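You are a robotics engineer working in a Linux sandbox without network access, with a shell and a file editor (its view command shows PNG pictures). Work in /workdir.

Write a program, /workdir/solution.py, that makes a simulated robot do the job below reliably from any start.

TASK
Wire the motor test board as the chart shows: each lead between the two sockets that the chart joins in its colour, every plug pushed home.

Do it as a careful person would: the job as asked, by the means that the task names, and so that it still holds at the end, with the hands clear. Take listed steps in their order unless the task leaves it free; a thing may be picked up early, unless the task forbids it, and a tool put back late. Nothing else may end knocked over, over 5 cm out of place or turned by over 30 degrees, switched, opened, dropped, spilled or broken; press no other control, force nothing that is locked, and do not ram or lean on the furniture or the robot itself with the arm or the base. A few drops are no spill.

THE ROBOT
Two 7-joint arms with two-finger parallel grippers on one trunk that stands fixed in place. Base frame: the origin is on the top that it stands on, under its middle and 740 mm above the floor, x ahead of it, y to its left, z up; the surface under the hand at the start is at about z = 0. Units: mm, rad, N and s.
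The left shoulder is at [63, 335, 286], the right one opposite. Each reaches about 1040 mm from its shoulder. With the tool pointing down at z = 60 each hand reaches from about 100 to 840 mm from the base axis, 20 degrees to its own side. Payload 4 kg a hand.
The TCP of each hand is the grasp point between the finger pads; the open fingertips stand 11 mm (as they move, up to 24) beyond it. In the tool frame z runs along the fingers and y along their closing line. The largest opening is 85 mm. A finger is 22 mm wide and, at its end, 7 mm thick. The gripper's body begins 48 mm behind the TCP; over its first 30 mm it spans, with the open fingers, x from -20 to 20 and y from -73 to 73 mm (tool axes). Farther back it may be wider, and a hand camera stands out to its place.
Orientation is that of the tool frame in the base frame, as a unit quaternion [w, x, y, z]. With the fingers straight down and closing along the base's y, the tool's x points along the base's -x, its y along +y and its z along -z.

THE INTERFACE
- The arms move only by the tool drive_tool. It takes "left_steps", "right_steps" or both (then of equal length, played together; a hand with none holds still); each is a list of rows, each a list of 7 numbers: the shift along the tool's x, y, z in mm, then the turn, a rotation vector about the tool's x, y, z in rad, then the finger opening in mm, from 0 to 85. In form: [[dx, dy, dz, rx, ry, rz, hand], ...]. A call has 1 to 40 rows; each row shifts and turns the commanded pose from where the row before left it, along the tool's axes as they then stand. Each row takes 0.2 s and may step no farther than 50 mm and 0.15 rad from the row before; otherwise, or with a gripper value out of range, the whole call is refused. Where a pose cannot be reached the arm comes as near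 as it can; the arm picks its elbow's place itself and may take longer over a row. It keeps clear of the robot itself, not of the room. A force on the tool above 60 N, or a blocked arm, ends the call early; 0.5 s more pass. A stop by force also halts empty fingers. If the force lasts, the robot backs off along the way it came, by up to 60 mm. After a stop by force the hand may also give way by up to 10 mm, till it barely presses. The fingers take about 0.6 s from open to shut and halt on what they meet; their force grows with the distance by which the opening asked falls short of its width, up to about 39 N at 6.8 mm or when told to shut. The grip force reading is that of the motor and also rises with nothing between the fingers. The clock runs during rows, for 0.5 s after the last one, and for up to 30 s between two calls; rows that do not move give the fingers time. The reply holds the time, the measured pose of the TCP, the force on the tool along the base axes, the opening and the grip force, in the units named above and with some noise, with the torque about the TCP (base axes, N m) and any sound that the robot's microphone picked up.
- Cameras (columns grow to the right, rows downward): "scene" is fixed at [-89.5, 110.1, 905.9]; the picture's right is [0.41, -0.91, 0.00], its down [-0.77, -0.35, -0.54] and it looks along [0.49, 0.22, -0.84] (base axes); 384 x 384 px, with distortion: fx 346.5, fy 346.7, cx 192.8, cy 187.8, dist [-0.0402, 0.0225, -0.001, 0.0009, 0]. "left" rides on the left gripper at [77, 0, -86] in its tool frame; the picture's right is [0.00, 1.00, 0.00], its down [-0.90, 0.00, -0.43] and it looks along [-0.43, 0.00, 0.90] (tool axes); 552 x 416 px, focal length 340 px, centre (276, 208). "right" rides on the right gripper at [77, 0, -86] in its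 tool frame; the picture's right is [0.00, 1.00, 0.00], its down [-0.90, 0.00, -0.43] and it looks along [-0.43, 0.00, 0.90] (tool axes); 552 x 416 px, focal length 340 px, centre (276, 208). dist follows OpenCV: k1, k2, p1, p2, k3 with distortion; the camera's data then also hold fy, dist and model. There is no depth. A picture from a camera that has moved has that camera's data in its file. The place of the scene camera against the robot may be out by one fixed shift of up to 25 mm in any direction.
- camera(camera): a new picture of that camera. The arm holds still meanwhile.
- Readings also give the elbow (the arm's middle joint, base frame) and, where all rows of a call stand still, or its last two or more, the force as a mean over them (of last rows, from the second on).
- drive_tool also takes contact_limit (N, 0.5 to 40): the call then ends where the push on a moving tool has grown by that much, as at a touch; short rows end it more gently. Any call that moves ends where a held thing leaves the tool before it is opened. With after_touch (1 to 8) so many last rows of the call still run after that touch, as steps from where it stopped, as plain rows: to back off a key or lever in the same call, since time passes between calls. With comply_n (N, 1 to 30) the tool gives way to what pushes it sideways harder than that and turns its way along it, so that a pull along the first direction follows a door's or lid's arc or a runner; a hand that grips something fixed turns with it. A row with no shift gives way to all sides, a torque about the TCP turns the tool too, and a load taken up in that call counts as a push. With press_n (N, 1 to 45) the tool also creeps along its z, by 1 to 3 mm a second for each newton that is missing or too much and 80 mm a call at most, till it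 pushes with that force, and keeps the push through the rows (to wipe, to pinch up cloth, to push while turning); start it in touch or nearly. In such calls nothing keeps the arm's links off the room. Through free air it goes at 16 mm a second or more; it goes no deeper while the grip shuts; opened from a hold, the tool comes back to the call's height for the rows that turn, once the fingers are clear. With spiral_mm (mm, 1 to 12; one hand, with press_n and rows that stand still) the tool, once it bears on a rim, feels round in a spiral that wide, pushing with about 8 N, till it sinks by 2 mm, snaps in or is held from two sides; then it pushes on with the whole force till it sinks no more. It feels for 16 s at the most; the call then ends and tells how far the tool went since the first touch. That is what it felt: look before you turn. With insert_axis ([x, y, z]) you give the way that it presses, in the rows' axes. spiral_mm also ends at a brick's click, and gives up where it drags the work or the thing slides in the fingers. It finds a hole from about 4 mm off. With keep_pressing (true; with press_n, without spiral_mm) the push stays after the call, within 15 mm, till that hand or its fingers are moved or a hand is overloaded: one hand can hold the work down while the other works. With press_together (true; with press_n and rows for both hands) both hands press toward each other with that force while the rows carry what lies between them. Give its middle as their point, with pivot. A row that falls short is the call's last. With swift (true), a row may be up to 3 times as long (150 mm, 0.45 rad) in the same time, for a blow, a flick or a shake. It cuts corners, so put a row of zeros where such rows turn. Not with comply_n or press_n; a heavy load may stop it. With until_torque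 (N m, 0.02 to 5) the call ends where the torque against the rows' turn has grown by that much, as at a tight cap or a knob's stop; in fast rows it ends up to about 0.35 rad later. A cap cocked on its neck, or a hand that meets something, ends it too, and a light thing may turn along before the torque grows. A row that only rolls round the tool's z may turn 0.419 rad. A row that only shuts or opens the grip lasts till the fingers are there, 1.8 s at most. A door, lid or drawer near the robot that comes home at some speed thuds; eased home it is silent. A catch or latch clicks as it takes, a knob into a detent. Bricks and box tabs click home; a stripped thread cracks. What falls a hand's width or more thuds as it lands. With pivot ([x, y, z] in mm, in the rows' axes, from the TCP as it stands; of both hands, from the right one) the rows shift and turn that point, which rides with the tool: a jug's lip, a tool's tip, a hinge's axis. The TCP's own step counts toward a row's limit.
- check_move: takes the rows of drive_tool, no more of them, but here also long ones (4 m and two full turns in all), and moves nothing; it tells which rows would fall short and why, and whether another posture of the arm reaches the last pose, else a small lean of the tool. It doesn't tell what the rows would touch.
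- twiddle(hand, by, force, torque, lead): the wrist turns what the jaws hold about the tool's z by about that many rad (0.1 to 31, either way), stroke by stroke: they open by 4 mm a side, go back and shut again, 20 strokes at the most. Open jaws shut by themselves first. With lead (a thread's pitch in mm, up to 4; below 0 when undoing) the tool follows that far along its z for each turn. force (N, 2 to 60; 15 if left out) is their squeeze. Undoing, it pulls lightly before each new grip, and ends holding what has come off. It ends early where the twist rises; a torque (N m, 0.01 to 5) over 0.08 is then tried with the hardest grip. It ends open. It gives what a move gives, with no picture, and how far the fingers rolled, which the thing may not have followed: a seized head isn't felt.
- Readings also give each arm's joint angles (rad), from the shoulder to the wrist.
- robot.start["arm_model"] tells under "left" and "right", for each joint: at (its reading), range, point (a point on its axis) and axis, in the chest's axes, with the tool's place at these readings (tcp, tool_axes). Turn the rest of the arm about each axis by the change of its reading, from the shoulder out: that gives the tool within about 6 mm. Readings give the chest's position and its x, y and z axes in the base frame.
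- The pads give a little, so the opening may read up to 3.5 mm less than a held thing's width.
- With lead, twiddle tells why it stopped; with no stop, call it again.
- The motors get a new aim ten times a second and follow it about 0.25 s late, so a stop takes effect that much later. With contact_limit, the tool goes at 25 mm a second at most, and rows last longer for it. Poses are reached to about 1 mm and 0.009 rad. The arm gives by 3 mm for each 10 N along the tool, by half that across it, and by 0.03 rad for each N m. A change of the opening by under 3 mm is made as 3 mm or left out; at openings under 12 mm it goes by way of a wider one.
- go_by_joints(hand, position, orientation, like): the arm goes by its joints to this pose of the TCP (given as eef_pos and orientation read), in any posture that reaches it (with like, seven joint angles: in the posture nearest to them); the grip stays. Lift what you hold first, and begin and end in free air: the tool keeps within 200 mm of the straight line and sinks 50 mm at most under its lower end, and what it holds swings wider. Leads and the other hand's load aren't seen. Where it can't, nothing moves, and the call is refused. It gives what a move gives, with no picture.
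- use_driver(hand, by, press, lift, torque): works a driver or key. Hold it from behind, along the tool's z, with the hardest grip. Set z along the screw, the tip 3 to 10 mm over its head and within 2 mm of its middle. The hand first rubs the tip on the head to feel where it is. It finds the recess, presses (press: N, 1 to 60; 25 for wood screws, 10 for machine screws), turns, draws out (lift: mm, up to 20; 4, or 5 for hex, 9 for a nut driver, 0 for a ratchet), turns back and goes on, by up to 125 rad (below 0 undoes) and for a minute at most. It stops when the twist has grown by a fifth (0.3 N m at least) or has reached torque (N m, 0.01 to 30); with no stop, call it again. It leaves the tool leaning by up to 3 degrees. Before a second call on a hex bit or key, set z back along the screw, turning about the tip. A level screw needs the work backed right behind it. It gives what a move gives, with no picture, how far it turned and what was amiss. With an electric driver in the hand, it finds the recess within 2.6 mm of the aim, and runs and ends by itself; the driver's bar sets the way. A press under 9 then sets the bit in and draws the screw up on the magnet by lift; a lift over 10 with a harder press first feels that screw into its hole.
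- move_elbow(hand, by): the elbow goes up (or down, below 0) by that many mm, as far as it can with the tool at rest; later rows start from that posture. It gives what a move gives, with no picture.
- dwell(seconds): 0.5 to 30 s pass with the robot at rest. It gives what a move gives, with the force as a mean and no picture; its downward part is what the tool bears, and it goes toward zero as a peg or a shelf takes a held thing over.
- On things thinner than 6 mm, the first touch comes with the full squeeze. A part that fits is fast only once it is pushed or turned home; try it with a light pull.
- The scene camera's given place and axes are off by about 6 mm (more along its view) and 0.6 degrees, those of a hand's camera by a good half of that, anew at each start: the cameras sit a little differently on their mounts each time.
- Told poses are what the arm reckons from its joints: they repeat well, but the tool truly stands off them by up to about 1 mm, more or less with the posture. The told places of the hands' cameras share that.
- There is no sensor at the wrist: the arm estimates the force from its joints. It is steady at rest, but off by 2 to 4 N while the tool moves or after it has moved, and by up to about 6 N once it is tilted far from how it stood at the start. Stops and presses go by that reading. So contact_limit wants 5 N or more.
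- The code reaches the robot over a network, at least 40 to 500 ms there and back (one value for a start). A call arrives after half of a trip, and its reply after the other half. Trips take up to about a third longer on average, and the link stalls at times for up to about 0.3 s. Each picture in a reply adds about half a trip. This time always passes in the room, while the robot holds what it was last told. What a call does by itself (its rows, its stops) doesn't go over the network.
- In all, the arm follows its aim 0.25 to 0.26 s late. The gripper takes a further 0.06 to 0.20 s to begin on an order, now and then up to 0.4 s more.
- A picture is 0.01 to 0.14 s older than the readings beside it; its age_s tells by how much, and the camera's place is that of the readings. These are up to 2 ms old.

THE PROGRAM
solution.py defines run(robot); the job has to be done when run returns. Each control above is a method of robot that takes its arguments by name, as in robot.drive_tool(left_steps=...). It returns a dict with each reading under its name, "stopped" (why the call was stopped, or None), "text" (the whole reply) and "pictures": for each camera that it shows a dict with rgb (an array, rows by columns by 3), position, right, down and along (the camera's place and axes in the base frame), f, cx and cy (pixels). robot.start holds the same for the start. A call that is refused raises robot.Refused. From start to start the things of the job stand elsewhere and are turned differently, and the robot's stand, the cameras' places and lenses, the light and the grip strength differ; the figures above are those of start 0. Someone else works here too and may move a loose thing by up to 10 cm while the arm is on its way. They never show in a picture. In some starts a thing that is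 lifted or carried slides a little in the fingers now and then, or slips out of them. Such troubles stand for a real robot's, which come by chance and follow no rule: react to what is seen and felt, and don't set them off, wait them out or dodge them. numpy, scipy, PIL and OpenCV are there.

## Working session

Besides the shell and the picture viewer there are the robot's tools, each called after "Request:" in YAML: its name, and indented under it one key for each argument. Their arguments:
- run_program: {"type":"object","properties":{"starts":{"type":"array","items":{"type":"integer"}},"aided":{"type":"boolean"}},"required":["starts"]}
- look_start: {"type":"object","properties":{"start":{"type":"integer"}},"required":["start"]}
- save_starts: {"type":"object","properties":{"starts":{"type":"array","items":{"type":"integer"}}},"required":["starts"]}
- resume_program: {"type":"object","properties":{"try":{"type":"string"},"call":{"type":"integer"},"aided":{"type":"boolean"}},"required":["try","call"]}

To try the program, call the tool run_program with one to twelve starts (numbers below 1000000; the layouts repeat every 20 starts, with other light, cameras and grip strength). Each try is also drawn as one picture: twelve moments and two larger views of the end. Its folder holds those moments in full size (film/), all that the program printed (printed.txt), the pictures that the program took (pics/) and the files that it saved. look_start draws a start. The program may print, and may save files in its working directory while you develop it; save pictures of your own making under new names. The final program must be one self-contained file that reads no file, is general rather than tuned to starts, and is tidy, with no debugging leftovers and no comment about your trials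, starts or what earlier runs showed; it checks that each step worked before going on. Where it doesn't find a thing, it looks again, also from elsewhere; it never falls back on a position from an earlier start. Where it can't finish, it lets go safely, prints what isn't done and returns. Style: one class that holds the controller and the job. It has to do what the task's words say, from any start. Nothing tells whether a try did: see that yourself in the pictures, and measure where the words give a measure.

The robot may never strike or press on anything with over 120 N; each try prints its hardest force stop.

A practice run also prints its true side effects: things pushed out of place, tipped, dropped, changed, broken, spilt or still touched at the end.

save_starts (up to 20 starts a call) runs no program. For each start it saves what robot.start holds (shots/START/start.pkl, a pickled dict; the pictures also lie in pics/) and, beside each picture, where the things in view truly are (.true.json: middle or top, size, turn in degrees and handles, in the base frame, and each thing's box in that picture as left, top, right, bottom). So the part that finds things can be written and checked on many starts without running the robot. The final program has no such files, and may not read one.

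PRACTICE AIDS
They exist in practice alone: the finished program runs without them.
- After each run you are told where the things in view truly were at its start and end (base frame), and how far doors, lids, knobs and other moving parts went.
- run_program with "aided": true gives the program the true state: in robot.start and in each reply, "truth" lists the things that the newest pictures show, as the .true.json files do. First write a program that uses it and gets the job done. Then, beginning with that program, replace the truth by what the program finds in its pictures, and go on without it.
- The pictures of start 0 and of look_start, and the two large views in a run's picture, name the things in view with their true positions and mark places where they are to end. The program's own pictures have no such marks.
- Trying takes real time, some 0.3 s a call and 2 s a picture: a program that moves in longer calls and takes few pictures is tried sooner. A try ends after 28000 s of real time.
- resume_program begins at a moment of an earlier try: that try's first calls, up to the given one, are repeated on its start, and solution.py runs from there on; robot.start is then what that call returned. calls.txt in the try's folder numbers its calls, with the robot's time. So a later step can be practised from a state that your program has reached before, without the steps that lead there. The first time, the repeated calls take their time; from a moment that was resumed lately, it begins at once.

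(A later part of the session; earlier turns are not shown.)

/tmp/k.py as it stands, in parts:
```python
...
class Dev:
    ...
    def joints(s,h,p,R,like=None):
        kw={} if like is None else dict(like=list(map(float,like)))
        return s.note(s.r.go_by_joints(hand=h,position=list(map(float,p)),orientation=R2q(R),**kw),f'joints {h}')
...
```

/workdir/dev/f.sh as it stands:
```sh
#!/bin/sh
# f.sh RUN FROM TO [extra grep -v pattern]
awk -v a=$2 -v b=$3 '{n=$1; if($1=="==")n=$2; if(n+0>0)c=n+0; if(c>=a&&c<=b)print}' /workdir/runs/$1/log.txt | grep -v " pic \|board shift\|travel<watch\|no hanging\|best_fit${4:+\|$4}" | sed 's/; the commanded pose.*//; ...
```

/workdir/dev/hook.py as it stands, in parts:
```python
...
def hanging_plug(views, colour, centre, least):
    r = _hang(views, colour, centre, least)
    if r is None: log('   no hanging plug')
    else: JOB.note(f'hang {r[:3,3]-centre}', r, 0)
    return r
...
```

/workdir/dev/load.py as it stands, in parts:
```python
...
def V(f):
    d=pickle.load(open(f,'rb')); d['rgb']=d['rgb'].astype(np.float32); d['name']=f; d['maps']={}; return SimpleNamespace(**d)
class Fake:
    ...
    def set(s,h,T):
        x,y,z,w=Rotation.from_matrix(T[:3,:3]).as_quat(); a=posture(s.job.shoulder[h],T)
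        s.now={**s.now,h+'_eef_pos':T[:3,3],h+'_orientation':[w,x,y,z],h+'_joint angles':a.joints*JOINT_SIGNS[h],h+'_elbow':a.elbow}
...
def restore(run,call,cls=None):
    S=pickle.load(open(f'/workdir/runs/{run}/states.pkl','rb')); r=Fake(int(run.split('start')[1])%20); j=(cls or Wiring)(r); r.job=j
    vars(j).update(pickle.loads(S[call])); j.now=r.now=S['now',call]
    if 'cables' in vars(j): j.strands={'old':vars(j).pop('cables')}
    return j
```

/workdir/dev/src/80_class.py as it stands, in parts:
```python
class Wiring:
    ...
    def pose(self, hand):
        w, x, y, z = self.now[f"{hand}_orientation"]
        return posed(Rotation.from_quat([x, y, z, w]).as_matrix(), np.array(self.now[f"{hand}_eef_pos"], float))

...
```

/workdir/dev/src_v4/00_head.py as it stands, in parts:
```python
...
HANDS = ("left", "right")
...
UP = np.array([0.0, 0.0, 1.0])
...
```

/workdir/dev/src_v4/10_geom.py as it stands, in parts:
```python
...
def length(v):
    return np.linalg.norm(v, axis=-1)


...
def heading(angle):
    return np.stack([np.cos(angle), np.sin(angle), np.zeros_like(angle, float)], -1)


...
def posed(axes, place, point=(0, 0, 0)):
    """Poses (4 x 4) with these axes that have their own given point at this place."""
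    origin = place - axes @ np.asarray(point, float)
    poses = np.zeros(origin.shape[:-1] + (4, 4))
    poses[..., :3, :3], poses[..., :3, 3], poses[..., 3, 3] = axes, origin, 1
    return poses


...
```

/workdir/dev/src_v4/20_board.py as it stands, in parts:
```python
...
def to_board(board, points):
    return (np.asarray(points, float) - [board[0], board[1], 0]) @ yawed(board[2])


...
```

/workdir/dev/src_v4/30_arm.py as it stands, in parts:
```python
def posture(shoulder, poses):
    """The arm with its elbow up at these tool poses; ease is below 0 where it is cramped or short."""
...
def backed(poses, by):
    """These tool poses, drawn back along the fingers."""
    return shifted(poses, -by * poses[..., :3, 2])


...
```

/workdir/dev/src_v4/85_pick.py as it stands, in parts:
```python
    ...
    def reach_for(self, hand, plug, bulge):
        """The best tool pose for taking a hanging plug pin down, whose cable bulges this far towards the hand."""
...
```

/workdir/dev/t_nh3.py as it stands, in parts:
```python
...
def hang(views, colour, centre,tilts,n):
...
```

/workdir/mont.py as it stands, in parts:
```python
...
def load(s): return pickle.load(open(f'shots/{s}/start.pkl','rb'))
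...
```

```bash
cd /workdir/dev; W=230 ./f.sh 037_start80 107 301 "hang \|close_in\|check_hold\|hold " | head -120
```

```text
== 107 advance yellow held=[] plugged=['2']
108 t=220  travel<look r=18 | [369.4 189.  217.9] F[ 0.1  0.1 -1.1] w85.1
110 t=225  travel<rest r=18 | [ 359.1 -163.7  355.8] F[0.1 1.2 0.5] w85.1
111 t=230  travel<look l=18 | [399.5 317.8 222.6] F[-1.1  0.9 -0.1] w85.1
113 t=232  travel<look l=7 | [515.9 336.5 219.3] F[-1.5 -0.7 -1.2] w85.1
   inspect 2:-0.2 {'y': 181, 'b': 743, 'w': 75} {'blue', 'white'}
== 114 advance yellow held=[] plugged=['2']
115 t=239  travel<rest l=19 | [ 57.6 735.2 356. ] F[-2.6  1.5 -0.4] w85.1
116 t=242  travel<look r=8 | [237.8  70.9 314.6] F[0.5 0.7 0.5] w85.1
118 t=245  travel<look r=4 | [331.3 -33.2 315.7] F[-0.1  0.9 -0.2] w85.1
120 t=247  travel<rest r=4 | [ 358.2 -163.1  355.6] F[ 0.6  0.7 -1.4] w85.1
121 t=253  travel<look l=24 | [665.7 368.4 313.1] F[-1.1 -1.2  0.7] w85.1
122 t=255 go_by_joints settle<travel hand=left | [669.  369.6 315.3] F[-0.8  0.  -0.7] w85.1
124 t=258  travel<look l=4 | [555.6 464.2 315.1] F[-0.2 -0.5  1.4] w85.1
126 t=263  travel<pinch l=13 | [513.3 445.7 177.5] F[-0.4 -1.  -0.1] w85.1
128 t=265  travel<pinch l=3 | [514.  444.6  72.9] F[-1.3 -1.1 -0.5] w29.5
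130 t=268  pinch<pick l=3 | [513.1 444.6  49. ] F[-0.3 -1.4  0.6] w21.6
131 t=269  pinch<pick l=5 contact_limit=9 | [514.6 444.5  29.2] F[-1.3  0.8  1. ] w21.6
132 t=270  grip<pinch l=1 | [514.6 444.4  29.8] F[-1.7 -0.2  0. ] w12.1
133 t=283  slip_out<rise l=29 contact_limit=15 | [512.6 444.6 320. ] F[-0.8 -0.7 -3. ] w12.1
134 t=285  travel<lay_down l=5 | [568.4 422.1 281.3] F[-2.1  1.4 -0.2] w12.1
135 t=290  lay_down<put_down l=20 | [446.8 543.   52.1] F[ 0.9 -1.2  0.6] w12.1
136 t=291  grip<put_down l=1 | [447.  542.9  52.3] F[ 0.9 -1.2  0.1] w30.1
137 t=297  slip_out<withdraw l=15 contact_limit=15 | [447.8 542.3 186.5] F[-1.2 -1.6 -1.1] w30.1
== 137 advance yellow held=[] plugged=['2']
138 t=301  travel<rest l=13 | [ 58.6 735.4 354.9] F[-1.2  0.1 -1.8] w30.1
139 t=304  travel<look r=8 | [238.7  70.1 315.3] F[-0.3  0.8 -0.9] w85.1
141 t=307  travel<look r=4 | [330.6 -32.5 315.2] F[-1.3 -0.4 -0.4] w85.1
143 t=309  travel<rest r=4 | [ 358.3 -164.3  357.1] F[-1.4 -0.5 -0.9] w85.1
144 t=314  travel<look l=24 | [667.9 366.9 316.5] F[-2.6  0.6 -0.2] w85.1
146 t=317  travel<look l=4 | [554.8 464.9 315.4] F[-0.5 -0.7  1.2] w85.1
148 t=326  travel<rest l=17 | [ 58.4 734.5 354.9] F[-0.6 -1.4  1. ] w85.1
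149 t=329  travel<pinch r=9 | [447.4  51.1 178.2] F[-0.2 -0.7 -1. ] w85.1
151 t=332  travel<pinch r=3 | [445.6  55.3  72.9] F[-0.4 -1.2 -0.4] w30.1
153 t=334  pinch<pick r=4 | [447.1  54.5  48.7] F[-0.6 -0.1 -0.3] w22.0
154 t=336  pinch<pick r=6 contact_limit=9 | [447.3  53.9  27.5] F[-0.1  0.1  1.3] w22.0
155 t=337  grip<pinch r=1 | [447.4  54.   27.8] F[0.  0.  1.7] w12.1
156 t=349  slip_out<rise r=29 contact_limit=15 | [445.7  53.2 317.8] F[ 0.4  0.2 -2. ] w12.1
157 t=358  travel<lay_down r=34 | [360.9  -8.4 282.2] F[ 0.5 -0.7 -0.4] w12.1
158 t=362  lay_down<put_down r=20 | [240.9 112.1  52.1] F[ 0.9  0.2 -0.8] w12.1
159 t=363  grip<put_down r=1 | [240.9 112.1  52.3] F[ 0.1  0.2 -0.2] w30.1
160 t=369  slip_out<withdraw r=15 contact_limit=15 | [241.1 111.7 187.1] F[ 0.  -1.1 -1.1] w30.1
== 160 advance yellow held=[] plugged=['2']
161 t=376  travel<rest r=13 | [ 357.4 -164.   355. ] F[ 0.2  0.3 -0.1] w30.1
162 t=382  travel<regrip l=21 | [527.8 292.1 185.8] F[ 0.3 -0.9 -1.5] w23.9
163 t=390  regrip<unplug l=32 contact_limit=12 | [450.7 291.9  62.3] F[-1.6  1.  -1.4] w23.6
164 t=391  grip<regrip l=1 | [450.6 292.6  62.4] F[-0.2  1.2 -2. ] w12.1
165 t=395  unplug<take_up l=18 | [450.5 292.7  96.7] F[-0.8  0.1 -2.3] w12.1 TXT heard: pop
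167 t=400  slip_out<take_up l=12 contact_limit=15 | [505.5 292.1 185.2] F[-1.8  0.6 -2.9] w12.1
168 t=403  slip_out<rise l=6 contact_limit=15 | [506.1 292.3 245.2] F[ 0.5  0.3 -2.9] w12.1
== 168 advance yellow held=['left'] plugged=[]
169 t=410  travel<take l=24 | [361.9 213.3 375.4] F[-0.2  1.  -2.5] w12.1
!! TROUBLE a move was stopped: stopped in row 6 (right hand): the arm was blocked (upper arm on something outside)
177 t=427  travel<rest r=16 | [ 359.  -163.9  355.9] F[-0.1  1.6 -0.7] w85.1
== 177 advance yellow held=['left'] plugged=[]
!! TROUBLE a move was stopped: stopped in row 6 (right hand): the arm was blocked (upper arm on something outside)
185 t=440  travel<rest r=16 | [401.  122.3 265.9] F[ 0.5  0.6 -1. ] w85.1 ELBr152/58 STOP stopped in row 3 (right hand): the arm was blocked
== 185 advance yellow held=['left'] plugged=[]
!! TROUBLE a move was stopped: stopped in row 7 (right hand): the arm was blocked (upper arm on something outside)
193 t=457  travel<rest r=24 | [ 358.6 -163.4  356.7] F[-0.3 -0.4 -0.9] w85.1
194 t=460  travel<rest r=10 | [ 392.7 -244.7  445.2] F[-0.2  0.1 -1.6] w85.1
195 t=462 move_elbow raise_elbows<travel hand=right by=25.624261147371044 | [ 392.7 -244.6  444.9] F[-0.9  0.5 -0.9] w85.1
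196 t=468  travel<lay_down l=26 | [234.6 118.3 282. ] F[-0.2  1.1  0.3] w12.1
197 t=472  lay_down<put_down l=20 | [355.4  -2.6  52.4] F[-1.9 -1.4 -0.3] w12.1
198 t=474  grip<put_down l=1 | [355.2  -2.4  52.4] F[-1.9 -1.4 -0.4] w30.1
199 t=480  slip_out<withdraw l=15 contact_limit=15 | [354.5  -2.2 187.2] F[-0.6 -0.3 -1.9] w30.1
== 199 advance yellow held=[] plugged=[]
200 t=487  travel<rest l=28 | [ 60.8 735.8 355.4] F[ 0.  -1.1 -0.7] w30.1
201 t=491  travel<look r=15 | [368.8 189.9 221. ] F[-0.9  0.1 -0.8] w85.1
202 t=493 move_elbow raise_elbows<travel hand=right by=56.81331870204076 | [368.9 189.6 220.7] F[-0.6  0.4 -0.5] w85.1
204 t=498  travel<rest r=18 | [ 358.4 -164.2  356.2] F[-0.3  0.3 -1.4] w85.1
205 t=502  travel<look l=18 | [396.2 315.1 222.1] F[-1.2 -0.6  0.2] w85.1
207 t=506  travel<look l=7 | [514.9 336.8 220. ] F[-1.6 -1.2 -2.3] w85.1
   inspect  {'y': 0} 
== 208 advance yellow held=[] plugged=[]
209 t=516  travel<rest l=19 | [ 60.6 736.3 357.1] F[-0.1 -1.8  0.1] w85.1
210 t=518  travel<look r=8 | [235.3  72.2 315.1] F[ 0.1 -0.4 -0.6] w85.1
212 t=520  travel<look r=4 | [333.4 -33.5 314.6] F[-0.7  0.9 -0.1] w85.1
214 t=522  travel<rest r=4 | [ 357.8 -164.6  356. ] F[-0.1 -0.6 -0.2] w85.1
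215 t=529  travel<look l=24 | [666.5 351.6 315. ] F[ 0.2  0.9 -1.6] w85.1
217 t=531  travel<look l=4 | [562.5 444.9 315.1] F[-1.8  0.7  1.5] w85.1
219 t=537  travel<rest l=18 | [ 57.3 734.3 355. ] F[ 1.1 -0.1  0.6] w85.1
220 t=540  travel<pinch r=7 | [292.5  14.4 181. ] F[ 0.1  0.6 -1.6] w85.1
222 t=543  travel<pinch r=12 | [347.5  13.4  73.1] F[-0.8 -1.1  0.2] w30.8
223 t=545 move_elbow raise_elbows<travel hand=right by=23.681869093624073 | [347.4  13.1  73.6] F[-0.4 -1.4  0.2] w30.8
225 t=546  pinch<pick r=4 | [347.6  10.6  48. ] F[-0.4  0.1 -1.2] w21.6
226 t=548  pinch<pick r=5 contact_limit=9 | [348.3  12.5  29.2] F[-0.3 -0.1  0.5] w21.6
227 t=549  grip<pinch r=1 | [348.2  12.4  29. ] F[ 0.2 -1.   0. ] w12.1
228 t=551  lift<pick r=4 | [348.   12.1  88.8] F[ 0.2  0.4 -1.4] w12.1
229 t=555  lift<pick r=15 | [415.  -61.5 296.3] F[-1.3 -0.9 -1.6] w12.1
== 229 advance yellow held=['right'] plugged=[]
230 t=564  travel<take r=40 | [374.  -32.2 418.2] F[-0.5  0.2 -2. ] w12.1
231 t=566  travel<take r=5 | [372.6 -31.1 422.3] F[-0.2  0.2 -0.6] w12.1
242 t=583  grip<take l=1 | [410.3   8.6 255.1] F[ 1.3 -1.  -1.9] w12.1
244 t=585  take<attempt l=6 r=6 | [408.3 101.  320. ] F[-1.4 -2.4 -2.6] w12.1 | [371.5 -34.3 319.7] F[-0.9 -0.6  0. ] w12.1
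== 244 advance yellow held=['right', 'left'] plugged=[]
245 t=588  carry<hand_over l=6 r=6 | [363.8 244.9 318.6] F[ 2.6 -1.7 -0.8] w12.1 | [362.4 105.6 320.7] F[-0.9 -1.  -1.6] w12.1
246 t=590  hand_over<attempt r=3 l=3 | [362.2 213.3 375.5] F[ 0.3  1.6 -1.4] w12.1 | [361.1 109.  254.8] F[ 0.3  1.5 -0.2] w12.1
247 t=591  grip<hand_over r=1 | [361.1 109.  255. ] F[ 0.4  1.5 -0.2] w85.1
248 t=593  hand_over<attempt r=4 | [360.6  78.  294.2] F[-0.9  1.5 -1.6] w85.1
== 248 advance yellow held=['left'] plugged=[]
265 t=616  grip<take r=1 | [366.5 150.2 235.5] F[-0.1 -0.4 -0.1] w12.1
267 t=618  take<attempt l=7 r=7 | [362.2 245.1 320.7] F[ 1.2 -0.4 -1.7] w12.1 | [360.9 104.6 320.6] F[-1.2 -0.8 -1.2] w12.1
== 267 advance yellow held=['left', 'right'] plugged=[]
   column [0. 0. 0.]
268 t=622  carry<plug_first l=8 r=8 | [486.7 377.  280.9] F[ 0.9 -0.4 -1. ] w12.1 | [437.  280.9 186.5] F[ 0.7  0.1 -0.8] w12.1
271 t=625  plug_first<attempt r=8 l=8 | [487.6 378.5 166.4] F[-0.9 -1.4 -0.1] w12.1 | [437.2 281.4  82.2] F[1.1 0.8 0.4] w12.1
272 t=626  hover<set_in r=1 | [436.9 280.4  78.8] F[-0.1 -0.4 -0.2] w12.1
274 t=627  hover<set_in r=1 | [437.7 279.5  80.6] F[ 0.3 -0.1 -1.5] w12.1
275 t=629  set_in<insert r=6 contact_limit=6 | [437.7 280.1  71. ] F[-0.8  0.9  3. ] w12.1
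276 t=630  press<push_home r=6 press_n=26 | [437.9 280.2  60.3] F[-6.2 -9.5 24. ] w12.1 TXT heard: snap
277 t=632  press<push_home r=6 press_n=26 | [437.9 280.2  60.3] F[ -6.9 -11.4  25.7] w12.1
278 t=634  grip<leave r=1 | [437.9 280.1  60.3] F[ 0.5  1.3 -0.7] w18.7
   proud 0.0 sup0.00 at [438.  292.8  44. ] pin [ -0.   -0.  -57.3] ERR [-0.  -0.2  0. ] tilt 0/0
280 t=641  slip_out<withdraw r=17 contact_limit=15 | [438.2 198.8 167.1] F[ 0.4  0.1 -1.3] w18.7
== 280 advance yellow held=['left'] plugged=['2']
282 t=646  travel<rest r=18 | [ 357.6 -162.7  356.7] F[ 0.   0.1 -2.1] w18.7
283 t=652  plug_second<attempt l=23 | [495.9 270.4  83.3] F[-0.6 -0.8 -0.9] w12.1
284 t=653  hover<set_in l=2 | [493.7 258.7  80.3] F[ 2.3  1.6 -1.2] w12.1
286 t=654  hover<set_in l=1 | [493.6 258.8  81.6] F[ 1.3 -0.5 -1.8] w12.1
```

```bash
cd /workdir/dev; awk '{n=$1; if($1=="==")n=$2; if(n+0>0)c=n+0; if((c>=168&&c<=194)||(c>=248&&c<=262))print}' ../runs/037_start80/log.txt | cut -c1-220 | grep -v " pic "; cat src/30_arm.py
```

```text
168 t=403  slip_out<rise l=6 contact_limit=15 | [506.1 292.3 245.2] F[ 0.5  0.3 -2.9] w12.1
== 168 advance yellow held=['left'] plugged=[]
169 t=410  travel<take l=24 | [361.9 213.3 375.4] F[-0.2  1.  -2.5] w12.1
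170 t=413  travel<watch r=14 | [388.3  91.5 297.6] F[ 0.4  0.2 -0.4] w85.1
172 t=416  travel<watch r=5 | [335.1  91.  295.5] F[-0.8  1.2  0.8] w85.1
   hang [27.7 36.6  5.7] sup0.00 at [389.7 211.4 215.7] pin [ -8.8  32.8 -46.2] ERR [0.3 0.2 0.3] tilt 36/34
174 t=419  travel<watch r=5 | [388.6  91.3 297.4] F[-0.6  0.3 -1.2] w85.1
   hang [27.6 36.2  5.8] sup0.00 at [389.6 211.1 215.8] pin [ -8.5  33.2 -45.9] ERR [ 0.1 -0.1  0.4] tilt 37/34
176 t=423  close_in<take r=6 | [398.8 157.6 236.8] F[-0.5  0.2 -1.1] w85.1 ELBr124/68 STOP stopped in row 6 (right hand): the arm was blocked (upper arm on something outside); the commanded p TXT the right upper arm lean
!! TROUBLE a move was stopped: stopped in row 6 (right hand): the arm was blocked (upper arm on something outside); the commanded pose is now the measured one
177 t=427  travel<rest r=16 | [ 359.  -163.9  355.9] F[-0.1  1.6 -0.7] w85.1
== 177 advance yellow held=['left'] plugged=[]
178 t=431  travel<watch r=14 | [388.   91.8 297.1] F[ 0.2 -1.6  0.2] w85.1
180 t=433  travel<watch r=5 | [334.8  91.  297.3] F[-0.7  1.1 -0.5] w85.1
   hang [27.3 37.6  5.7] sup0.00 at [389.2 212.4 215.7] pin [ -8.9  33.1 -45.9] ERR [0.8 0.2 0.3] tilt 37/34
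182 t=436  travel<watch r=5 | [389.1  91.2 296.6] F[-0.8  0.5 -0.8] w85.1
   hang [27.4 37.2  5.8] sup0.00 at [389.3 212.  215.8] pin [ -9.   32.2 -46.6] ERR [ 0.9 -0.3  0.4] tilt 36/34
184 t=439  close_in<take r=6 | [397.6 140.5 253.5] F[-0.4  1.7 -0.2] w85.1 ELBr156/58 STOP stopped in row 6 (right hand): the arm was blocked (upper arm on something outside); the commanded p TXT the right upper arm lean
!! TROUBLE a move was stopped: stopped in row 6 (right hand): the arm was blocked (upper arm on something outside); the commanded pose is now the measured one
185 t=440  travel<rest r=16 | [401.  122.3 265.9] F[ 0.5  0.6 -1. ] w85.1 ELBr152/58 STOP stopped in row 3 (right hand): the arm was blocked; the commanded pose is now the measured one TXT the right upper arm leant on so
== 185 advance yellow held=['left'] plugged=[]
186 t=442  travel<watch r=4 | [389.3  91.5 297.5] F[ 0.4  1.1 -1.4] w85.1
188 t=443  travel<watch r=5 | [335.   90.8 296.8] F[-0.1  0.9 -0.9] w85.1
   hang [27.2 37.2  5.5] sup0.00 at [389.2 212.  215.5] pin [ -9.1  33.9 -45.3] ERR [ 0.7 -0.2  0.1] tilt 38/34
190 t=446  travel<watch r=5 | [388.4  91.3 296.7] F[-0.7  0.6  0. ] w85.1
   hang [27.3 37.3  5.5] sup0.00 at [389.2 212.2 215.5] pin [ -9.5  33.3 -45.6] ERR [ 0.7 -0.1  0.1] tilt 37/34
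192 t=451  close_in<take r=7 | [380.5 157.  251. ] F[-0.4  1.2 -1.8] w85.1 ELBr171/68 STOP stopped in row 7 (right hand): the arm was blocked (upper arm on something outside); the commanded p TXT the right upper arm lean
!! TROUBLE a move was stopped: stopped in row 7 (right hand): the arm was blocked (upper arm on something outside); the commanded pose is now the measured one
193 t=457  travel<rest r=24 | [ 358.6 -163.4  356.7] F[-0.3 -0.4 -0.9] w85.1
194 t=460  travel<rest r=10 | [ 392.7 -244.7  445.2] F[-0.2  0.1 -1.6] w85.1
248 t=593  hand_over<attempt r=4 | [360.6  78.  294.2] F[-0.9  1.5 -1.6] w85.1
== 248 advance yellow held=['left'] plugged=[]
249 t=594  travel<watch r=3 | [389.2  90.6 296.2] F[-0.2 -0.8 -1. ] w85.1
251 t=596  travel<watch r=5 | [334.8  91.2 297.2] F[ 0.   1.2 -0.6] w85.1
   hang [ -2.8 -17.4   8.1] sup0.00 at [359.2 157.5 218.1] pin [  4.2  25.8 -51. ] ERR [-5.6 -8.2 -3.6] tilt 27/27
253 t=599  travel<watch r=5 | [389.5  90.8 297.7] F[-0.1  0.5 -1.8] w85.1
   hang [ 2.  -7.2 13.3] sup0.00 at [364.  167.6 223.3] pin [ 15.1  21.3 -51. ] ERR [ 0.8 -0.2  1.6] tilt 27/27
255 t=602  travel<watch r=5 | [334.3  91.6 296.3] F[ 0.4  1.2 -0.2] w85.1
   hang [ 2.5 -5.4 10.3] sup0.00 at [364.5 169.5 220.3] pin [ 15.4  20.  -51.4] ERR [ 2.3  3.6 -1.4] tilt 26/27
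257 t=606  travel<watch r=5 | [389.8  91.8 297.3] F[-1.  -0.1 -2.2] w85.1
   hang [ 1.3 -8.8 12.4] sup0.00 at [363.2 166.1 222.4] pin [ 15.   20.  -51.5] ERR [1.  0.2 0.7] tilt 26/27
259 t=609  travel<watch r=5 | [334.   91.  296.8] F[ 0.2  0.6 -2.4] w85.1
   hang [ 1.3 -8.7 12.3] sup0.00 at [363.3 166.2 222.3] pin [ 15.1  19.6 -51.7] ERR [1.1 0.2 0.6] tilt 26/27
261 t=613  close_in<take r=8 | [370.5 129.8 257.2] F[-0.1 -1.5 -1. ] w85.1
   close_in sup0.45 at [363.1 165.6 222.5] pin [ 15.3  19.6 -51.6] ERR [ 0.9 -0.4  0.8] tilt 26/27


def posture(shoulder, poses):
    """The arm with its elbow up at these tool poses; ease is below 0 where it is cramped or short."""
    along = poses[..., :3, 2]
    wrist = poses[..., :3, 3] - WRIST * along
    reach, swing = length(wrist - shoulder), bearing(wrist - shoulder)
    span = np.clip(reach, 150, UPPER_ARM + FOREARM - 1)
    rise = (np.arcsin((wrist - shoulder)[..., 2] / reach)
            + np.arccos((UPPER_ARM ** 2 + span ** 2 - FOREARM ** 2) / (2 * UPPER_ARM * span)))
    upper = heading(swing) * np.cos(rise)[..., None] + UP * np.sin(rise)[..., None]
    elbow = shoulder + UPPER_ARM * upper
    fore = unit(wrist - elbow)
    hinge, bend, side = np.cross(UP, heading(swing)), unit(np.cross(fore, along)), -poses[..., :3, 1]
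    twist = np.arctan2(dot(np.cross(hinge, bend), fore), dot(hinge, bend))
    flex = np.arccos(np.clip(dot(fore, along), -1, 1))
    roll = np.arctan2(dot(np.cross(bend, side), along), dot(bend, side))
    joints = np.stack([-swing, np.pi / 2 - rise, 0 * rise, np.arccos(dot(upper, fore)), twist, flex, roll], -1)
    ease = np.min([(reach - 275) / 300, (722 - reach) / 300, flex - 0.3, 1.92 - flex,
                   2.97 - np.abs(roll), 2.3 - np.abs(twist)], 0)
    return SimpleNamespace(joints=joints, elbow=elbow, wrist=wrist, swing=swing, roll=roll, ease=ease)


def tool_poses(shoulder, joints):
    """The tool poses of an arm whose joints (a row for each pose) stand as posture gives them."""
    upper = Rotation.from_euler("ZY", joints[:, :2] * [-1, 1]).as_matrix()
    fore = upper @ turned(np.outer(joints[:, 3], [0, 1, 0]))
    tool = fore @ Rotation.from_euler("ZYZ", joints[:, 4:] + [0, 0, np.pi]).as_matrix()
    return posed(tool, shoulder + UPPER_ARM * upper[..., 2] + FOREARM * fore[..., 2] + WRIST * tool[..., 2])


def arm_balls(shoulder, poses):
    """Middles and radii of balls that fill the hand and its arm."""
    arm = posture(shoulder, poses)
    share = np.arange(6)[:, None] / 6
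    links = [a[..., None, :] * (1 - share) + b[..., None, :] * share
             for a, b in ((arm.wrist, arm.elbow), (arm.elbow, shoulder))]
    return (np.concatenate([placed(poses, HAND_BALLS[:, :3])] + links, -2),
            np.concatenate([HAND_BALLS[:, 3], np.full(12, 50.0)]))


def finger_points(opening):
    """Points on the outsides of the fingers, in the tool frame."""
    corners = FINGER_CORNERS + np.outer(np.interp(FINGER_CORNERS[:, 2], [-70, -30], [0.1, 0.5]), [0, opening, 0])
    return np.concatenate([corners * [x, y, 1] for x in (-1, 0, 1) for y in (-1, 1)])


def box_gaps(points, boxes):
    """Each point's distance from the nearest box; below 0 inside one."""
    gaps = []
    for some in np.array_split(points.reshape(-1, 1, 3), points.size // 3000 + 1):
        beyond = np.maximum(boxes[:, 0] - some, some - boxes[:, 1])
        gaps.append((length(np.maximum(beyond, 0)) + np.minimum(beyond.max(-1), 0)).min(-1))
    return np.concatenate(gaps).reshape(points.shape[:-1])


def ball_gaps(one, other):
    """The least gap between two sets of balls, each given as middles and radii."""
    squares = -2 * one[0] @ np.swapaxes(other[0], -1, -2)
    squares += dot(one[0], one[0])[..., :, None] + 1e-3
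    squares += dot(other[0], other[0])[..., None, :]
    return (np.sqrt(squares) - (one[1][:, None] + other[1])).min((-1, -2))


def yaw_between(shoulder, start, goal):
    """The turn about the vertical from start to goal that keeps the last joint off its stop."""
    first, last = posture(shoulder, start), posture(shoulder, goal)
    rough = last.swing - last.roll - first.swing + first.roll
    return rough + wrap(azimuth_of(goal) - azimuth_of(start) - rough)


def yaw_tied(start, goal, pivots):
    """The turn about the vertical that keeps the back of the hand, and its cable, towards a pivot."""
    first, last = bearing(start[..., :3, 3] - pivots[0]), bearing(goal[..., :3, 3] - pivots[1])
    return wrap(last - first) + wrap(azimuth_of(goal) - last) - wrap(azimuth_of(start) - first)


def between(start, goal, yaw, shares, pivots=None):
    """Poses on the way from start to goal: straight, or swung round a pivot (its first and last place)."""
    azimuth = azimuth_of(start)
    first, last = yawed(-azimuth) @ start[:3, :3], yawed(-azimuth - yaw) @ goal[:3, :3]
    axes = yawed(azimuth + yaw * shares) @ first @ turned(np.outer(shares, turn_of(first.T @ last)))
    a, b = start[:3, 3], goal[:3, 3]
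    if pivots is None:
        return posed(axes, a + np.outer(shares, b - a))
    a, b = a - pivots[0], b - pivots[1]
    swing = wrap(bearing(b) - bearing(a))
    spokes = (yawed(swing * shares) @ (a + np.outer(shares, yawed(-swing) @ b - a))[..., None])[..., 0]
    return posed(axes, pivots[0] + np.outer(shares, pivots[1] - pivots[0]) + spokes)


def rows_along(poses, opening):
    """The rows of drive_tool that lead through these poses from the first on."""
    steps = np.linalg.inv(poses[:-1]) @ poses[1:]
    return np.column_stack([steps[:, :3, 3], turn_of(steps[:, :3, :3]), np.full(len(steps), opening)])


def paced(path, step, gentle=False):
    """Each hand's poses of path(shares of the way), as close together as rows have to be."""
    count = 1
    while True:
        shares = np.linspace(0, 1, count + 1)
        ways = path((1 - np.cos(np.pi * shares)) / 2 if gentle else shares)
        rows = np.concatenate([rows_along(way, 0) for way in ways.values()])
        excess = max(length(rows[:, :3]).max() / step, length(rows[:, 3:6]).max() / 0.145)
        if excess <= 1:
            return ways
        count = max(count + 1, int(count * excess))


def joined(legs):
    """The hands' ways along these legs, one after the other."""
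    return {hand: np.concatenate([legs[0][hand][:1]] + [leg[hand][1:] for leg in legs]) for hand in legs[0]}


def stacked(*groups):
    """One row of poses for each hand, from groups that hold one pose or several a hand."""
    return {hand: np.concatenate([np.reshape(group[hand], (-1, 4, 4)) for group in groups]) for hand in groups[0]}


def chosen(poses, which):
    return {hand: own[which] for hand, own in poses.items()}


def raised(poses, by):
    return {hand: shifted(own, np.multiply.outer(by, UP)) for hand, own in poses.items()}


def viewing_poses(target, distance, sight):
    """Tool poses whose camera sees the target from about this direction, and how far off it each is."""
    off, way, roll = combinations(np.radians([0, 12, 24, 36, 48]), around(8), around(16))
    basis = frame(sight, np.array([0.6, 0.8, 0.0]))
    sights = (heading(way) * np.sin(off)[:, None] + UP * np.cos(off)[:, None]) @ basis.T
    axes = frame(sights, heading(roll) @ basis.T) @ frame(unit(CAMERA_AXES @ [0, -0.15, 1]), np.eye(3)[0]).T
    return posed(axes, target - distance * sights, CAMERA_AT), off


def station(centre, azimuth, turn, lean, out, up):
    side = azimuth + np.radians(turn)
    return posed(leaning(side, np.radians(lean)), centre + heading(side) * out + UP * up)


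def abreast(centre, azimuth):
    """Both hands' poses across a place, with the left one towards azimuth."""
    return {hand: station(centre, azimuth + np.pi * (hand == "right"), *ABREAST) for hand in HANDS}


def lead_under(poses, hold):
    """Points along a lead that hangs from a hand at these poses, with its plug held like this."""
    tops = poses[..., :3, 3] - 55 * np.sign(hold[0, 2]) * poses[..., :3, 0]
    return tops[..., None, :] - np.outer(np.linspace(40, 235, 6), UP)


def backed(poses, by):
    """These tool poses, drawn back along the fingers."""
    return shifted(poses, -by * poses[..., :3, 2])


def above(poses):
    """These poses, and those on the way up from them."""
    return np.array([shifted(poses, height * UP) for height in (0, 150, 260)])


def holding(slant, middle):
    """A plug's poses in the tool frame, with its pin slanted from the fingers towards the camera."""
    return posed(turned(np.multiply.outer(slant, [0, 1, 0])), middle)


def flat_holds():
    """The ways to hold a plug that lies flat, with the fingertips just off the ground, and what each costs.
    The hand may lean along the plug or across it; with its camera over the cable it can only lay the lead elsewhere."""
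    along, across, flip = combinations(np.radians([0, -18, 15, -30]), np.radians([0, -12, 12]), [0, np.pi])
    axes = Rotation.from_euler("ZYX", np.column_stack([flip, np.pi / 2 + along, 0 * flip])).as_matrix() @ yawed(across)
    up, forward = axes[:, :, 0], 6 * np.sign(along) * np.cos(flip)
    clearance = np.where(along + across, 2.2, 4.0)
    depth = ((finger_points(22) @ up.T).min(0) + BODY_HALF[0] - clearance - forward * up[:, 0]) / up[:, 2]
    return posed(axes, np.column_stack([forward, 0 * depth, depth])), 3 * np.abs(along) + 12 * np.abs(across) + 3 * flip


def slant_of(hold):
    return np.arctan2(hold[0, 2], hold[2, 2])


def insertable(hold):
    """Whether a plug held like this sits firmly and can go home before the fingers meet the board."""
    across, _, along = (FINGERTIP - hold[:3, 3]) @ hold[:3, :3]
    return abs(slant_of(hold) - SLANT) < 0.28 and 2 < along < BODY_HALF[2] - 1.2 and 2 < across < 17


def snagging(cables, tips):
    """How far pins with their tips at these places reach below the cables beside them."""
    near = length(tips[..., None, :2] - cables[:, :2]) < 13
    return np.max(near * (cables[:, 2] + 5 - tips[..., None, 2]), -1, initial=0)


def crushing(cables, poses):
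    """How far the parts of a hand that comes down to these poses press the cables down, as a cost.
    The fingers count double, as cables catch in their links, and the camera most, as it hooks them."""
    beside = cables[:, None] - placed(poses, HAND_BALLS[:8, :3])[..., None, :, :]
    under = length(beside[..., :2]) < HAND_BALLS[:8, 3]
    return np.max(under * (beside[..., 2] + HAND_BALLS[:8, 3] / 2), -2, initial=0) @ [2, 2, 2, 2, 2, 1, 1, 6] / 80


def arch(one, other):
    """Points where the cable between two sockets may be expected: upright, or flopped to either side."""
    along, flop = combinations(np.linspace(0, np.pi, 25), [-0.5, 0, 0.5])
    up = np.outer(np.cos(flop), UP) + np.outer(np.sin(flop), np.cross(UP, unit(other - one)))
    return one + 36 * UP + np.outer(np.sin(along / 2) ** 2, other - one) + 70 * np.sin(along)[:, None] * up


def crowded(gaps, need, want):
    """A cost for clearances: 0 from the wanted one on, 100 or more below the needed one."""
    return np.maximum(1 - gaps / want, 0) + 100 * ((gaps < need) + np.maximum(need - gaps, 0) / want)
```

```bash
cd /workdir/runs; grep -H "ELB" 0{25,28,29,30,35}_*/log.txt | python3 -c "
import sys,re
R=[]
for l in sys.stdin:
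    run=l.split('/')[0]; w=l.split(':',1)[1].split()
    for h,d,g in re.findall(r'ELB(.)(\d+)/(-?\d+)',l): R.append((int(g),int(d),h,run,w[0],w[2] if '<' in w[2] else w[3]))
R.sort()
print(len(R), sum(r[0]<140 for r in R))
for r in R[:45]: print(r)
"; grep -l "leant" 0*/log.txt
```

```text
76 3
(109, 106, 'r', '029_start62', '99', 'close_in<take')
(114, 111, 'r', '029_start62', '101', 'close_in<take')
(115, 110, 'r', '029_start62', '103', 'grip<take')
(308, 328, 'l', '029_start63', '1061', 'travel<take')
(308, 328, 'l', '029_start63', '1062', 'raise_elbows<travel')
(308, 328, 'l', '029_start63', '1064', 'travel<rest')
(308, 329, 'l', '029_start63', '1069', 'travel<look')
(308, 329, 'l', '029_start63', '1070', 'raise_elbows<travel')
(309, 327, 'l', '029_start63', '1065', 'travel<lay_down')
(309, 327, 'l', '029_start63', '1066', 'raise_elbows<travel')
(309, 327, 'l', '029_start63', '1068', 'grip<let_go')
(311, 316, 'l', '029_start63', '1055', 'travel<take')
(311, 316, 'l', '029_start63', '1056', 'raise_elbows<travel')
(311, 319, 'l', '029_start63', '1058', 'travel<take')
(311, 319, 'l', '029_start63', '1059', 'raise_elbows<travel')
(312, 314, 'l', '029_start63', '1054', 'travel<take')
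(338, 231, 'r', '028_start67', '20', 'travel<look')
(343, 224, 'r', '028_start65', '20', 'travel<look')
(344, 222, 'r', '029_start65', '20', 'travel<look')
(381, 210, 'r', '028_start66', '20', 'travel<look')
(396, 187, 'r', '035_start1047', '12', 'travel<look')
(397, 175, 'r', '025_start43', '12', 'travel<look')
(398, 191, 'r', '035_start1047', '549', 'plug_first<attempt')
(414, 216, 'r', '035_start78', '21', 'travel<look')
(419, 211, 'r', '035_start1057', '21', 'travel<look')
(424, 257, 'r', '035_start1018', '188', 'travel<look')
(425, 254, 'r', '025_start57', '605', 'travel<look')
(430, 251, 'r', '028_start71', '502', 'travel<look')
(431, 250, 'r', '035_start78', '509', 'travel<look')
(433, 250, 'r', '028_start71', '584', 'travel<look')
(437, 248, 'r', '035_start1018', '189', 'travel<look')
(438, 244, 'r', '025_start57', '606', 'travel<look')
(439, 246, 'r', '028_start71', '503', 'travel<look')
(440, 244, 'r', '035_start1057', '509', 'travel<look')
(442, 244, 'r', '035_start78', '510', 'travel<look')
(444, 241, 'r', '028_start71', '585', 'travel<look')
(445, 241, 'r', '035_start78', '511', 'raise_elbows<travel')
(447, 240, 'r', '035_start1057', '510', 'travel<look')
(455, 207, 'l', '029_start65', '949', 'travel<take')
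(456, 209, 'l', '030_start77', '967', 'travel<take')
(464, 209, 'r', '025_start53', '567', 'travel<look')
(468, 209, 'r', '035_start78', '107', 'travel<look')
(469, 175, 'r', '025_start59', '316', 'travel<pinch')
(473, 204, 'r', '028_start71', '112', 'travel<look')
(480, 197, 'r', '025_start53', '568', 'travel<look')
022_start14/log.txt
037_start80/log.txt
```

```bash
cd /workdir/dev; export OMP_NUM_THREADS=1; sed -n 40,80p load.py; cat > t_tmp.py <<'EOF'
from load import *
for run,adv,calls in (('037_start80',168,(173,175)),('037_start80',248,(258,260))):
    j=restore(run,adv)
    vs=[V(glob.glob(f'/workdir/runs/{run}/v{c:04d}_*')[0]) for c in calls]
    for h in HANDS: j.robot.set(h,vs[-1].pose[h])
    j.now=j.robot.now
    plug=hanging_plug(vs,'yellow',j.plan.hang['right'][0],1.0)
    g=j.reach_for('right',plug,10)
    for P in (vs[-1].pose['right'],backed(g,30),g):
        a=posture(j.shoulder['right'],P); print(P[:3,3],'lean',np.degrees(np.arccos(-P[2,2])).round(),'joints',a.joints,'reach',length(a.wrist-j.shoulder['right']).round(),'ease',a.ease.round(2),'wall',(410-to_board(j.board,a.elbow)[0]).round(),'wrist wall',(410-to_board(j.board,a.wrist)[0]).round())
    print(j.places['right'].costs.round(1)); print(j.plan.hang, j.plan.cost)
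print(j.robot.start['arm_model']['right']['range'])
EOF
python t_tmp.py
```

```text
    for d in sorted(glob.glob('/workdir/runs/009_start*')+glob.glob('/workdir/runs/010_start*')):
        st,vs,n=load_run(d); b=st['board']
        W={h:board_white([v for v in vs if 'cal' in v.name and v.hand==h][-4:],b) for h in HANDS}
        vs=[corrected(v,st['camera_error'][v.hand]) for v in vs]
        for v in vs: v.white=W[v.hand]
        yield n,b,vs
def crop(v,colour,T,half=32,size=200,maps=True,text=''):
    c=project(v,T[:3,3]); sc=v.f/((T[:3,3]-v.position)@v.axes[:,2]); k=size/(2*half*sc)
    M=np.array([[k,0,size/2-k*c[0]],[0,k,size/2-k*c[1]]]); im=cv2.warpAffine(np.clip(v.rgb,0,255).astype(np.uint8),M,(size,size),flags=cv2.INTER_CUBIC)[:,:,::-1].copy()
    pts,ways,ends=plug_outline((v.position-T[:3,3])@T[:3,:3])
    for p,e in zip(project(v,placed(T,pts))@M[:,:2].T+M[:,2],ends): cv2.circle(im,tuple((p*8).astype(int).tolist()),8,(0,255,0) if e else (255,0,255),-1,cv2.LINE_AA,3)
    cv2.putText(im,text,(2,12),0,.4,(0,255,255),1)
    if not maps: return im
    m=cv2.warpAffine(coloured(v,colour),M,(size,size)); return np.vstack([im,np.repeat((m*255).astype(np.uint8)[...,None],3,2)])
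def sheet(ims,cols,out='/workdir/view/a.png'):
    ims=list(ims)
    while len(ims)%cols: ims.append(np.zeros_like(ims[0]))
    cv2.imwrite(out,np.vstack([np.hstack(ims[i:i+cols]) for i in range(0,len(ims),cols)]))
def old(f,x=np.load('/workdir/runs/005_start3/x.npy')):
    r=pickle.load(open(f,'rb')); h,p=list(r['pictures'].items())[0]; v=corrected(view_of(p,h),x[:6] if h=='right' else x[7:13]); v.white=np.array([1.03,1,.93]); v.truth=r.get('truth'); return v
def run_views(run,*kinds):
    return [V(f) for f in sorted(glob.glob(f'/workdir/runs/{run}/v*.pkl')) if not kinds or any(f'_{k}_' in f for k in kinds)]
def true_plug(v,near,colour=None):
    ts=[t for t in v.truth or [] if t['name']==(colour or v.colour)+' plug']
    if not ts: return None
    t=min(ts,key=lambda t:length(near-t['centre'])); return t if length(near-t['centre'])<70 else None
def restore(run,call,cls=None):
    S=pickle.load(open(f'/workdir/runs/{run}/states.pkl','rb')); r=Fake(int(run.split('start')[1])%20); j=(cls or Wiring)(r); r.job=j
    vars(j).update(pickle.loads(S[call])); j.now=r.now=S['now',call]
    if 'cables' in vars(j): j.strands={'old':vars(j).pop('cables')}
    return j
[388.6  91.3 297.4] lean 35.0 joints [-0.6   0.41  0.    1.56  0.67  1.09  1.56] reach 528.0 ease 0.65 wall 229.0 wrist wall 175.0
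[401.35 163.79 230.87] lean 71.0 joints [-0.48  0.75  0.    1.82  1.6   1.16  0.19] reach 459.0 ease 0.61 wall 175.0 wrist wall 124.0
[394.84 191.46 221.27] lean 71.0 joints [-0.54  0.78  0.    1.8   1.65  1.13  0.18] reach 466.0 ease 0.64 wall 189.0 wrist wall 148.0
[  3.  100.5 100.5 100.5 100.5 100.5 100.6 100.6 100.6 100.9 100.6 100.6 100.6 100.6 100.5 100.5 100.5   2.4   1.1   1.2   2.2   4.8   3.6   2.5]
{'left': (array([389.9 ,  33.38, 210.  ]), np.float64(1.3089969389957472)), 'right': (array([361.98, 174.87, 210.  ]), np.float64(4.71238898038469))} 4.497155793136588
[334.   91.  296.8] lean 35.0 joints [-0.87  0.14  0.    1.94  0.46  0.53  2.42] reach 426.0 ease 0.23 wall 265.0 wrist wall 288.0
[369.41 129.52 257.24] lean 45.0 joints [-0.63  0.42  0.    1.83  1.07  0.8   0.68] reach 457.0 ease 0.5 wall 234.0 wrist wall 196.0
[366.37 150.65 236.16] lean 45.0 joints [-0.67  0.47  0.    1.82  1.13  0.75  0.65] reach 459.0 ease 0.45 wall 239.0 wrist wall 213.0
[  3.  100.5 100.5 100.5 100.5 100.5 100.6 100.6 100.6 100.9 100.6 100.6 100.6 100.6 100.5 100.5 100.5   2.4   1.1   1.2   2.2   4.8   3.6   2.5]
{'left': (array([389.9 ,  33.38, 210.  ]), np.float64(1.3089969389957472)), 'right': (array([361.98, 174.87, 210.  ]), np.float64(4.71238898038469))} 4.497155793136588
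[[-3.05433, 3.05433], [-2.19911, 2.19911], [-3.05433, 3.05433], [0.03491, 2.53073], [-3.05433, 3.05433], [-2.04204, 2.04204], [-3.05433, 3.05433]]
```

```bash
cd /workdir/dev; export OMP_NUM_THREADS=1; cat > t_tmp.py <<'EOF'
from load import *
R=[]
for d in sorted(glob.glob('/workdir/runs/0[23][05789]_*')):
    try: S=pickle.load(open(d+'/states.pkl','rb'))
    except Exception: continue
    sh=None
    for k,now in S.items():
        if not isinstance(k,tuple): continue
        if sh is None: sh=pickle.loads(S[k[1]])['shoulder']
        for h in HANDS:
            w,x,y,z=now[h+'_orientation']; P=posed(Rotation.from_quat([x,y,z,w]).as_matrix(),np.array(now[h+'_eef_pos'],float))
            a=posture(sh[h],P); hinge=np.cross(UP,heading(a.swing))
            R.append((h=='right',P[:3,2]@hinge,(np.array(now[h+'_elbow'])-a.elbow)@hinge,a.joints[4],a.joints[6]))
R=np.array(R); np.save('/tmp/elb.npy',R); print(len(R))
for right in (0,1):
    r=R[R[:,0]==right]
    for lo in np.arange(-1,1,.15):
        q=r[(r[:,1]>=lo)&(r[:,1]<lo+.15)]
        if len(q): print(right,round(lo,2),len(q),np.percentile(q[:,2],[0,2,25,50,75,98,100]).round())
EOF
python t_tmp.py
```

```text
5084
0 -0.7 176 [-55. -34. -13.  -2.  18.  43.  61.]
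0 -0.55 471 [-76. -47.  -3.   2.  22.  53.  99.]
0 -0.4 555 [-82. -43.  -6.   3.  12.  45. 151.]
0 -0.25 397 [-104.  -62.   -8.    2.   16.   52.  129.]
0 -0.1 865 [-80. -63. -35. -13.  -1.  40. 224.]
0 0.05 21 [-37. -37.  -6.   9.  29.  63.  70.]
0 0.2 27 [-87. -36.  36.  56.  70.  86.  87.]
0 0.35 16 [-177. -177.  -68.  -13.   32.   61.   62.]
0 0.5 14 [-14.  -8.  15.  19.  52.  75.  76.]
1 -0.7 14 [-40. -40. -31. -18.  -9.  -2.  -2.]
1 -0.55 61 [-70. -56. -26. -10.  20.  45.  94.]
1 -0.4 51 [-74. -64. -42. -28.  -4.  37.  51.]
1 -0.25 150 [-78. -73. -46. -22.  -0.  33.  60.]
1 -0.1 1022 [-75. -48.  -1.   4.  35.  77.  86.]
1 0.05 200 [-46. -19.  11.  28.  39.  61.  63.]
1 0.2 368 [-70. -19.   9.  16.  33.  64.  95.]
1 0.35 465 [-146.  -30.    2.   12.   23.   67.  121.]
1 0.5 210 [-39. -26.   7.  18.  33.  72.  87.]
1 0.65 1 [-145. -145. -145. -145. -145. -145. -145.]
```

```bash
cd /workdir/dev; export OMP_NUM_THREADS=1; cat t_plan.py; cat plan.sh; ls -d ../runs/0{25,28,35}_start* | sed 's/.*start//' | awk '{print $1%20, $1}' | sort -n | tr '\n' ';'
```

```text
from load import *
CH=dict(blue=['COM','N'],white=['LOW','1'],yellow=['MED','2'],red=['HIGH','3'],purple=['RUN','B'],green=['START','A'],brown=['L','IN'])
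class F2(Fake):
    def move_elbow(s,**k): return s.now
    def go_by_joints(s,hand,position,orientation,like):
        s.job.o+=' JOINTS'; w,x,y,z=orientation; s.set(hand,posed(Rotation.from_quat([x,y,z,w]).as_matrix(),np.array(position))); return s.now
rng=np.random.default_rng(0)
class J(Wiring):
    def width(s,h): return 12
    def picture(s,h): pass
    def insert(s,hand,socket):
        T=s.pose(hand); s.o+=f" {hand[0]}:{socket} az{np.degrees(wrap(bearing(T[:3,0])-s.board[2])):.0f}"
        s.hover(hand,s.socket(socket)); s.move(hand,shifted(s.pose(hand),-19*UP)); s.o+=f' k{crushing(s.cables,s.pose(hand)):.1f}'; s.leave(hand,socket)
    def check_hold(s,*a): pass
    def inspect(s): s.inspected=True
    def see_plug(s,*a): return 0,0
    def withdraw(s,h): super().withdraw(h); s.o+=f' z{s.pose(h)[2,3]:.0f}'
    def route(s,stops,leg,others=None):
        t=time.time(); n=[0]
        def l(i,j): n[0]+=1; return leg(i,j)
        r=super().route(stops,l,others); s.rt+=time.time()-t
        if r is None:
            s.o+=f' NONE{n[0]}'
            if os.environ.get('WHY'):
                print('stops',len(next(iter(stops.values()))),'hind',s.hindrance(chosen(stops,[0,1])),'legs',n[0])
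                for h in stops:
                    P=stops[h][:2]; a=posture(s.shoulder[h],P); print('  ',h,P[:,:3,3].ravel(),'az',np.degrees(azimuth_of(P)),'roll',a.roll,'ease',a.ease,'room',s.room(h,P,s.opening[h]))
        return r
    def pick(s):
        while True:
            p=on_board(s.board,[rng.uniform(-200,250),rng.choice([-1,1])*rng.uniform(140,330),6]); pin=heading(s.board[2]+rng.choice([0,np.pi])+rng.uniform(-.6,.6))
            hand=HANDS[rng.integers(2)]; hold=holding(np.pi/2,np.array([0,0,23.])); pose=posed(frame(pin,UP),p)@np.linalg.inv(hold)
            if s.awkward(hand,pose,22,1,20,0)+s.awkward(hand,shifted(pose,150*UP),85)+s.awkward(hand,shifted(pose,260*UP),85)+s.resting_pose(OTHER[hand],*above(pose))[0]<100: break
        s.rest(OTHER[hand],*above(pose)); s.opening[hand]=85.; s.travel(hand,shifted(pose,150*UP)); s.travel(hand,shifted(pose,45*UP)); s.robot.set(hand,pose); s.now=s.robot.now; s.opening[hand]=0; s.held[hand]=hold
        s.lift(hand,pose@hold)
    def take(s,hand):
        holder=OTHER[hand]; s.opening[hand]=85.; s.travel(holder,s.stand(holder,HOLD_FLAT if slant_of(s.held[holder])>1 else HOLD_UPRIGHT,hand))
        for w in WATCH: s.travel(hand,s.stand(hand,w,hand))
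        s.move(hand,s.reach_for(hand,posed(frame(-UP,heading(s.plan.hang[hand][1])),s.plan.hang[hand][0]),10)); s.opening[hand]=0; s.held[hand]=holding(SLANT,GRIP_POINT)
        s.follow(s.ways(s.stands(ABREAST,hand),step=25))
if __name__=='__main__':
  for n in map(int,sys.argv[1:]):
    FL=dict(zip(CH,np.random.default_rng(n).uniform(-.6,.6,7))); r=F2(n); j=J(r); r.job=j; j.board=np.array(BOARDS[n],float)*[1,1,np.pi/180]; j.chart=CH
    t=time.time(); j.places={h:j.hanging_places(h) for h in HANDS}; print(f'{n}: {time.time()-t:.0f}s')
    for c in os.environ.get('O','yellow red white purple green blue brown').split()[:int(os.environ.get('N',7))]:
        j.colour=c; j.o=c; j.held={}; j.rt=0; t=time.time(); r.rows=0; r.worst=9; r.gap=999
        try:
            j.standing={}
            while not j.plugged>=set(CH[c]): j.advance()

            a,b=(j.socket(x) for x in CH[c]); u=np.linspace(0,np.pi,40)[:,None]; j.strands[c]=np.vstack([(a+b)/2+(a-b)/2*np.cos(u)+UP*36+np.sin(u)*68*(UP*np.cos(f:=FL[c])+np.cross(UP,unit(a-b))*np.sin(f))])
        except Trouble as e:
            import traceback; j.o+=' TROUBLE '+str(e)[:40]+' '+'<'.join(f.name for f in traceback.extract_tb(e.__traceback__)[:1:-1]); j.plugged|=set(CH[c])
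            j.now=r.now=dict(r.start)
        print(f'  {j.o} c{j.plan.cost:.1f} rows{r.rows} ease{r.worst:.2f} {time.time()-t:.0f}s/{j.rt:.0f}',flush=True)
python t_plan.py 3 19 2 4 > /tmp/a.txt & python t_plan.py 0 1 5 14 > /tmp/b.txt; wait; cat /tmp/a.txt /tmp/b.txt | sed 's/ e0.[0-9]//g'
0 40;0 60;0 80;1 61;2 62;3 1003;3 43;3 63;4 64;5 45;5 65;6 46;6 66;7 1047;7 67;8 1008;8 68;9 49;9 69;9 89;10 50;10 70;11 71;12 52;13 53;14 54;15 1015;16 1036;16 1056;16 56;17 1057;17 57;17 77;18 1018;18 78;19 59;
```

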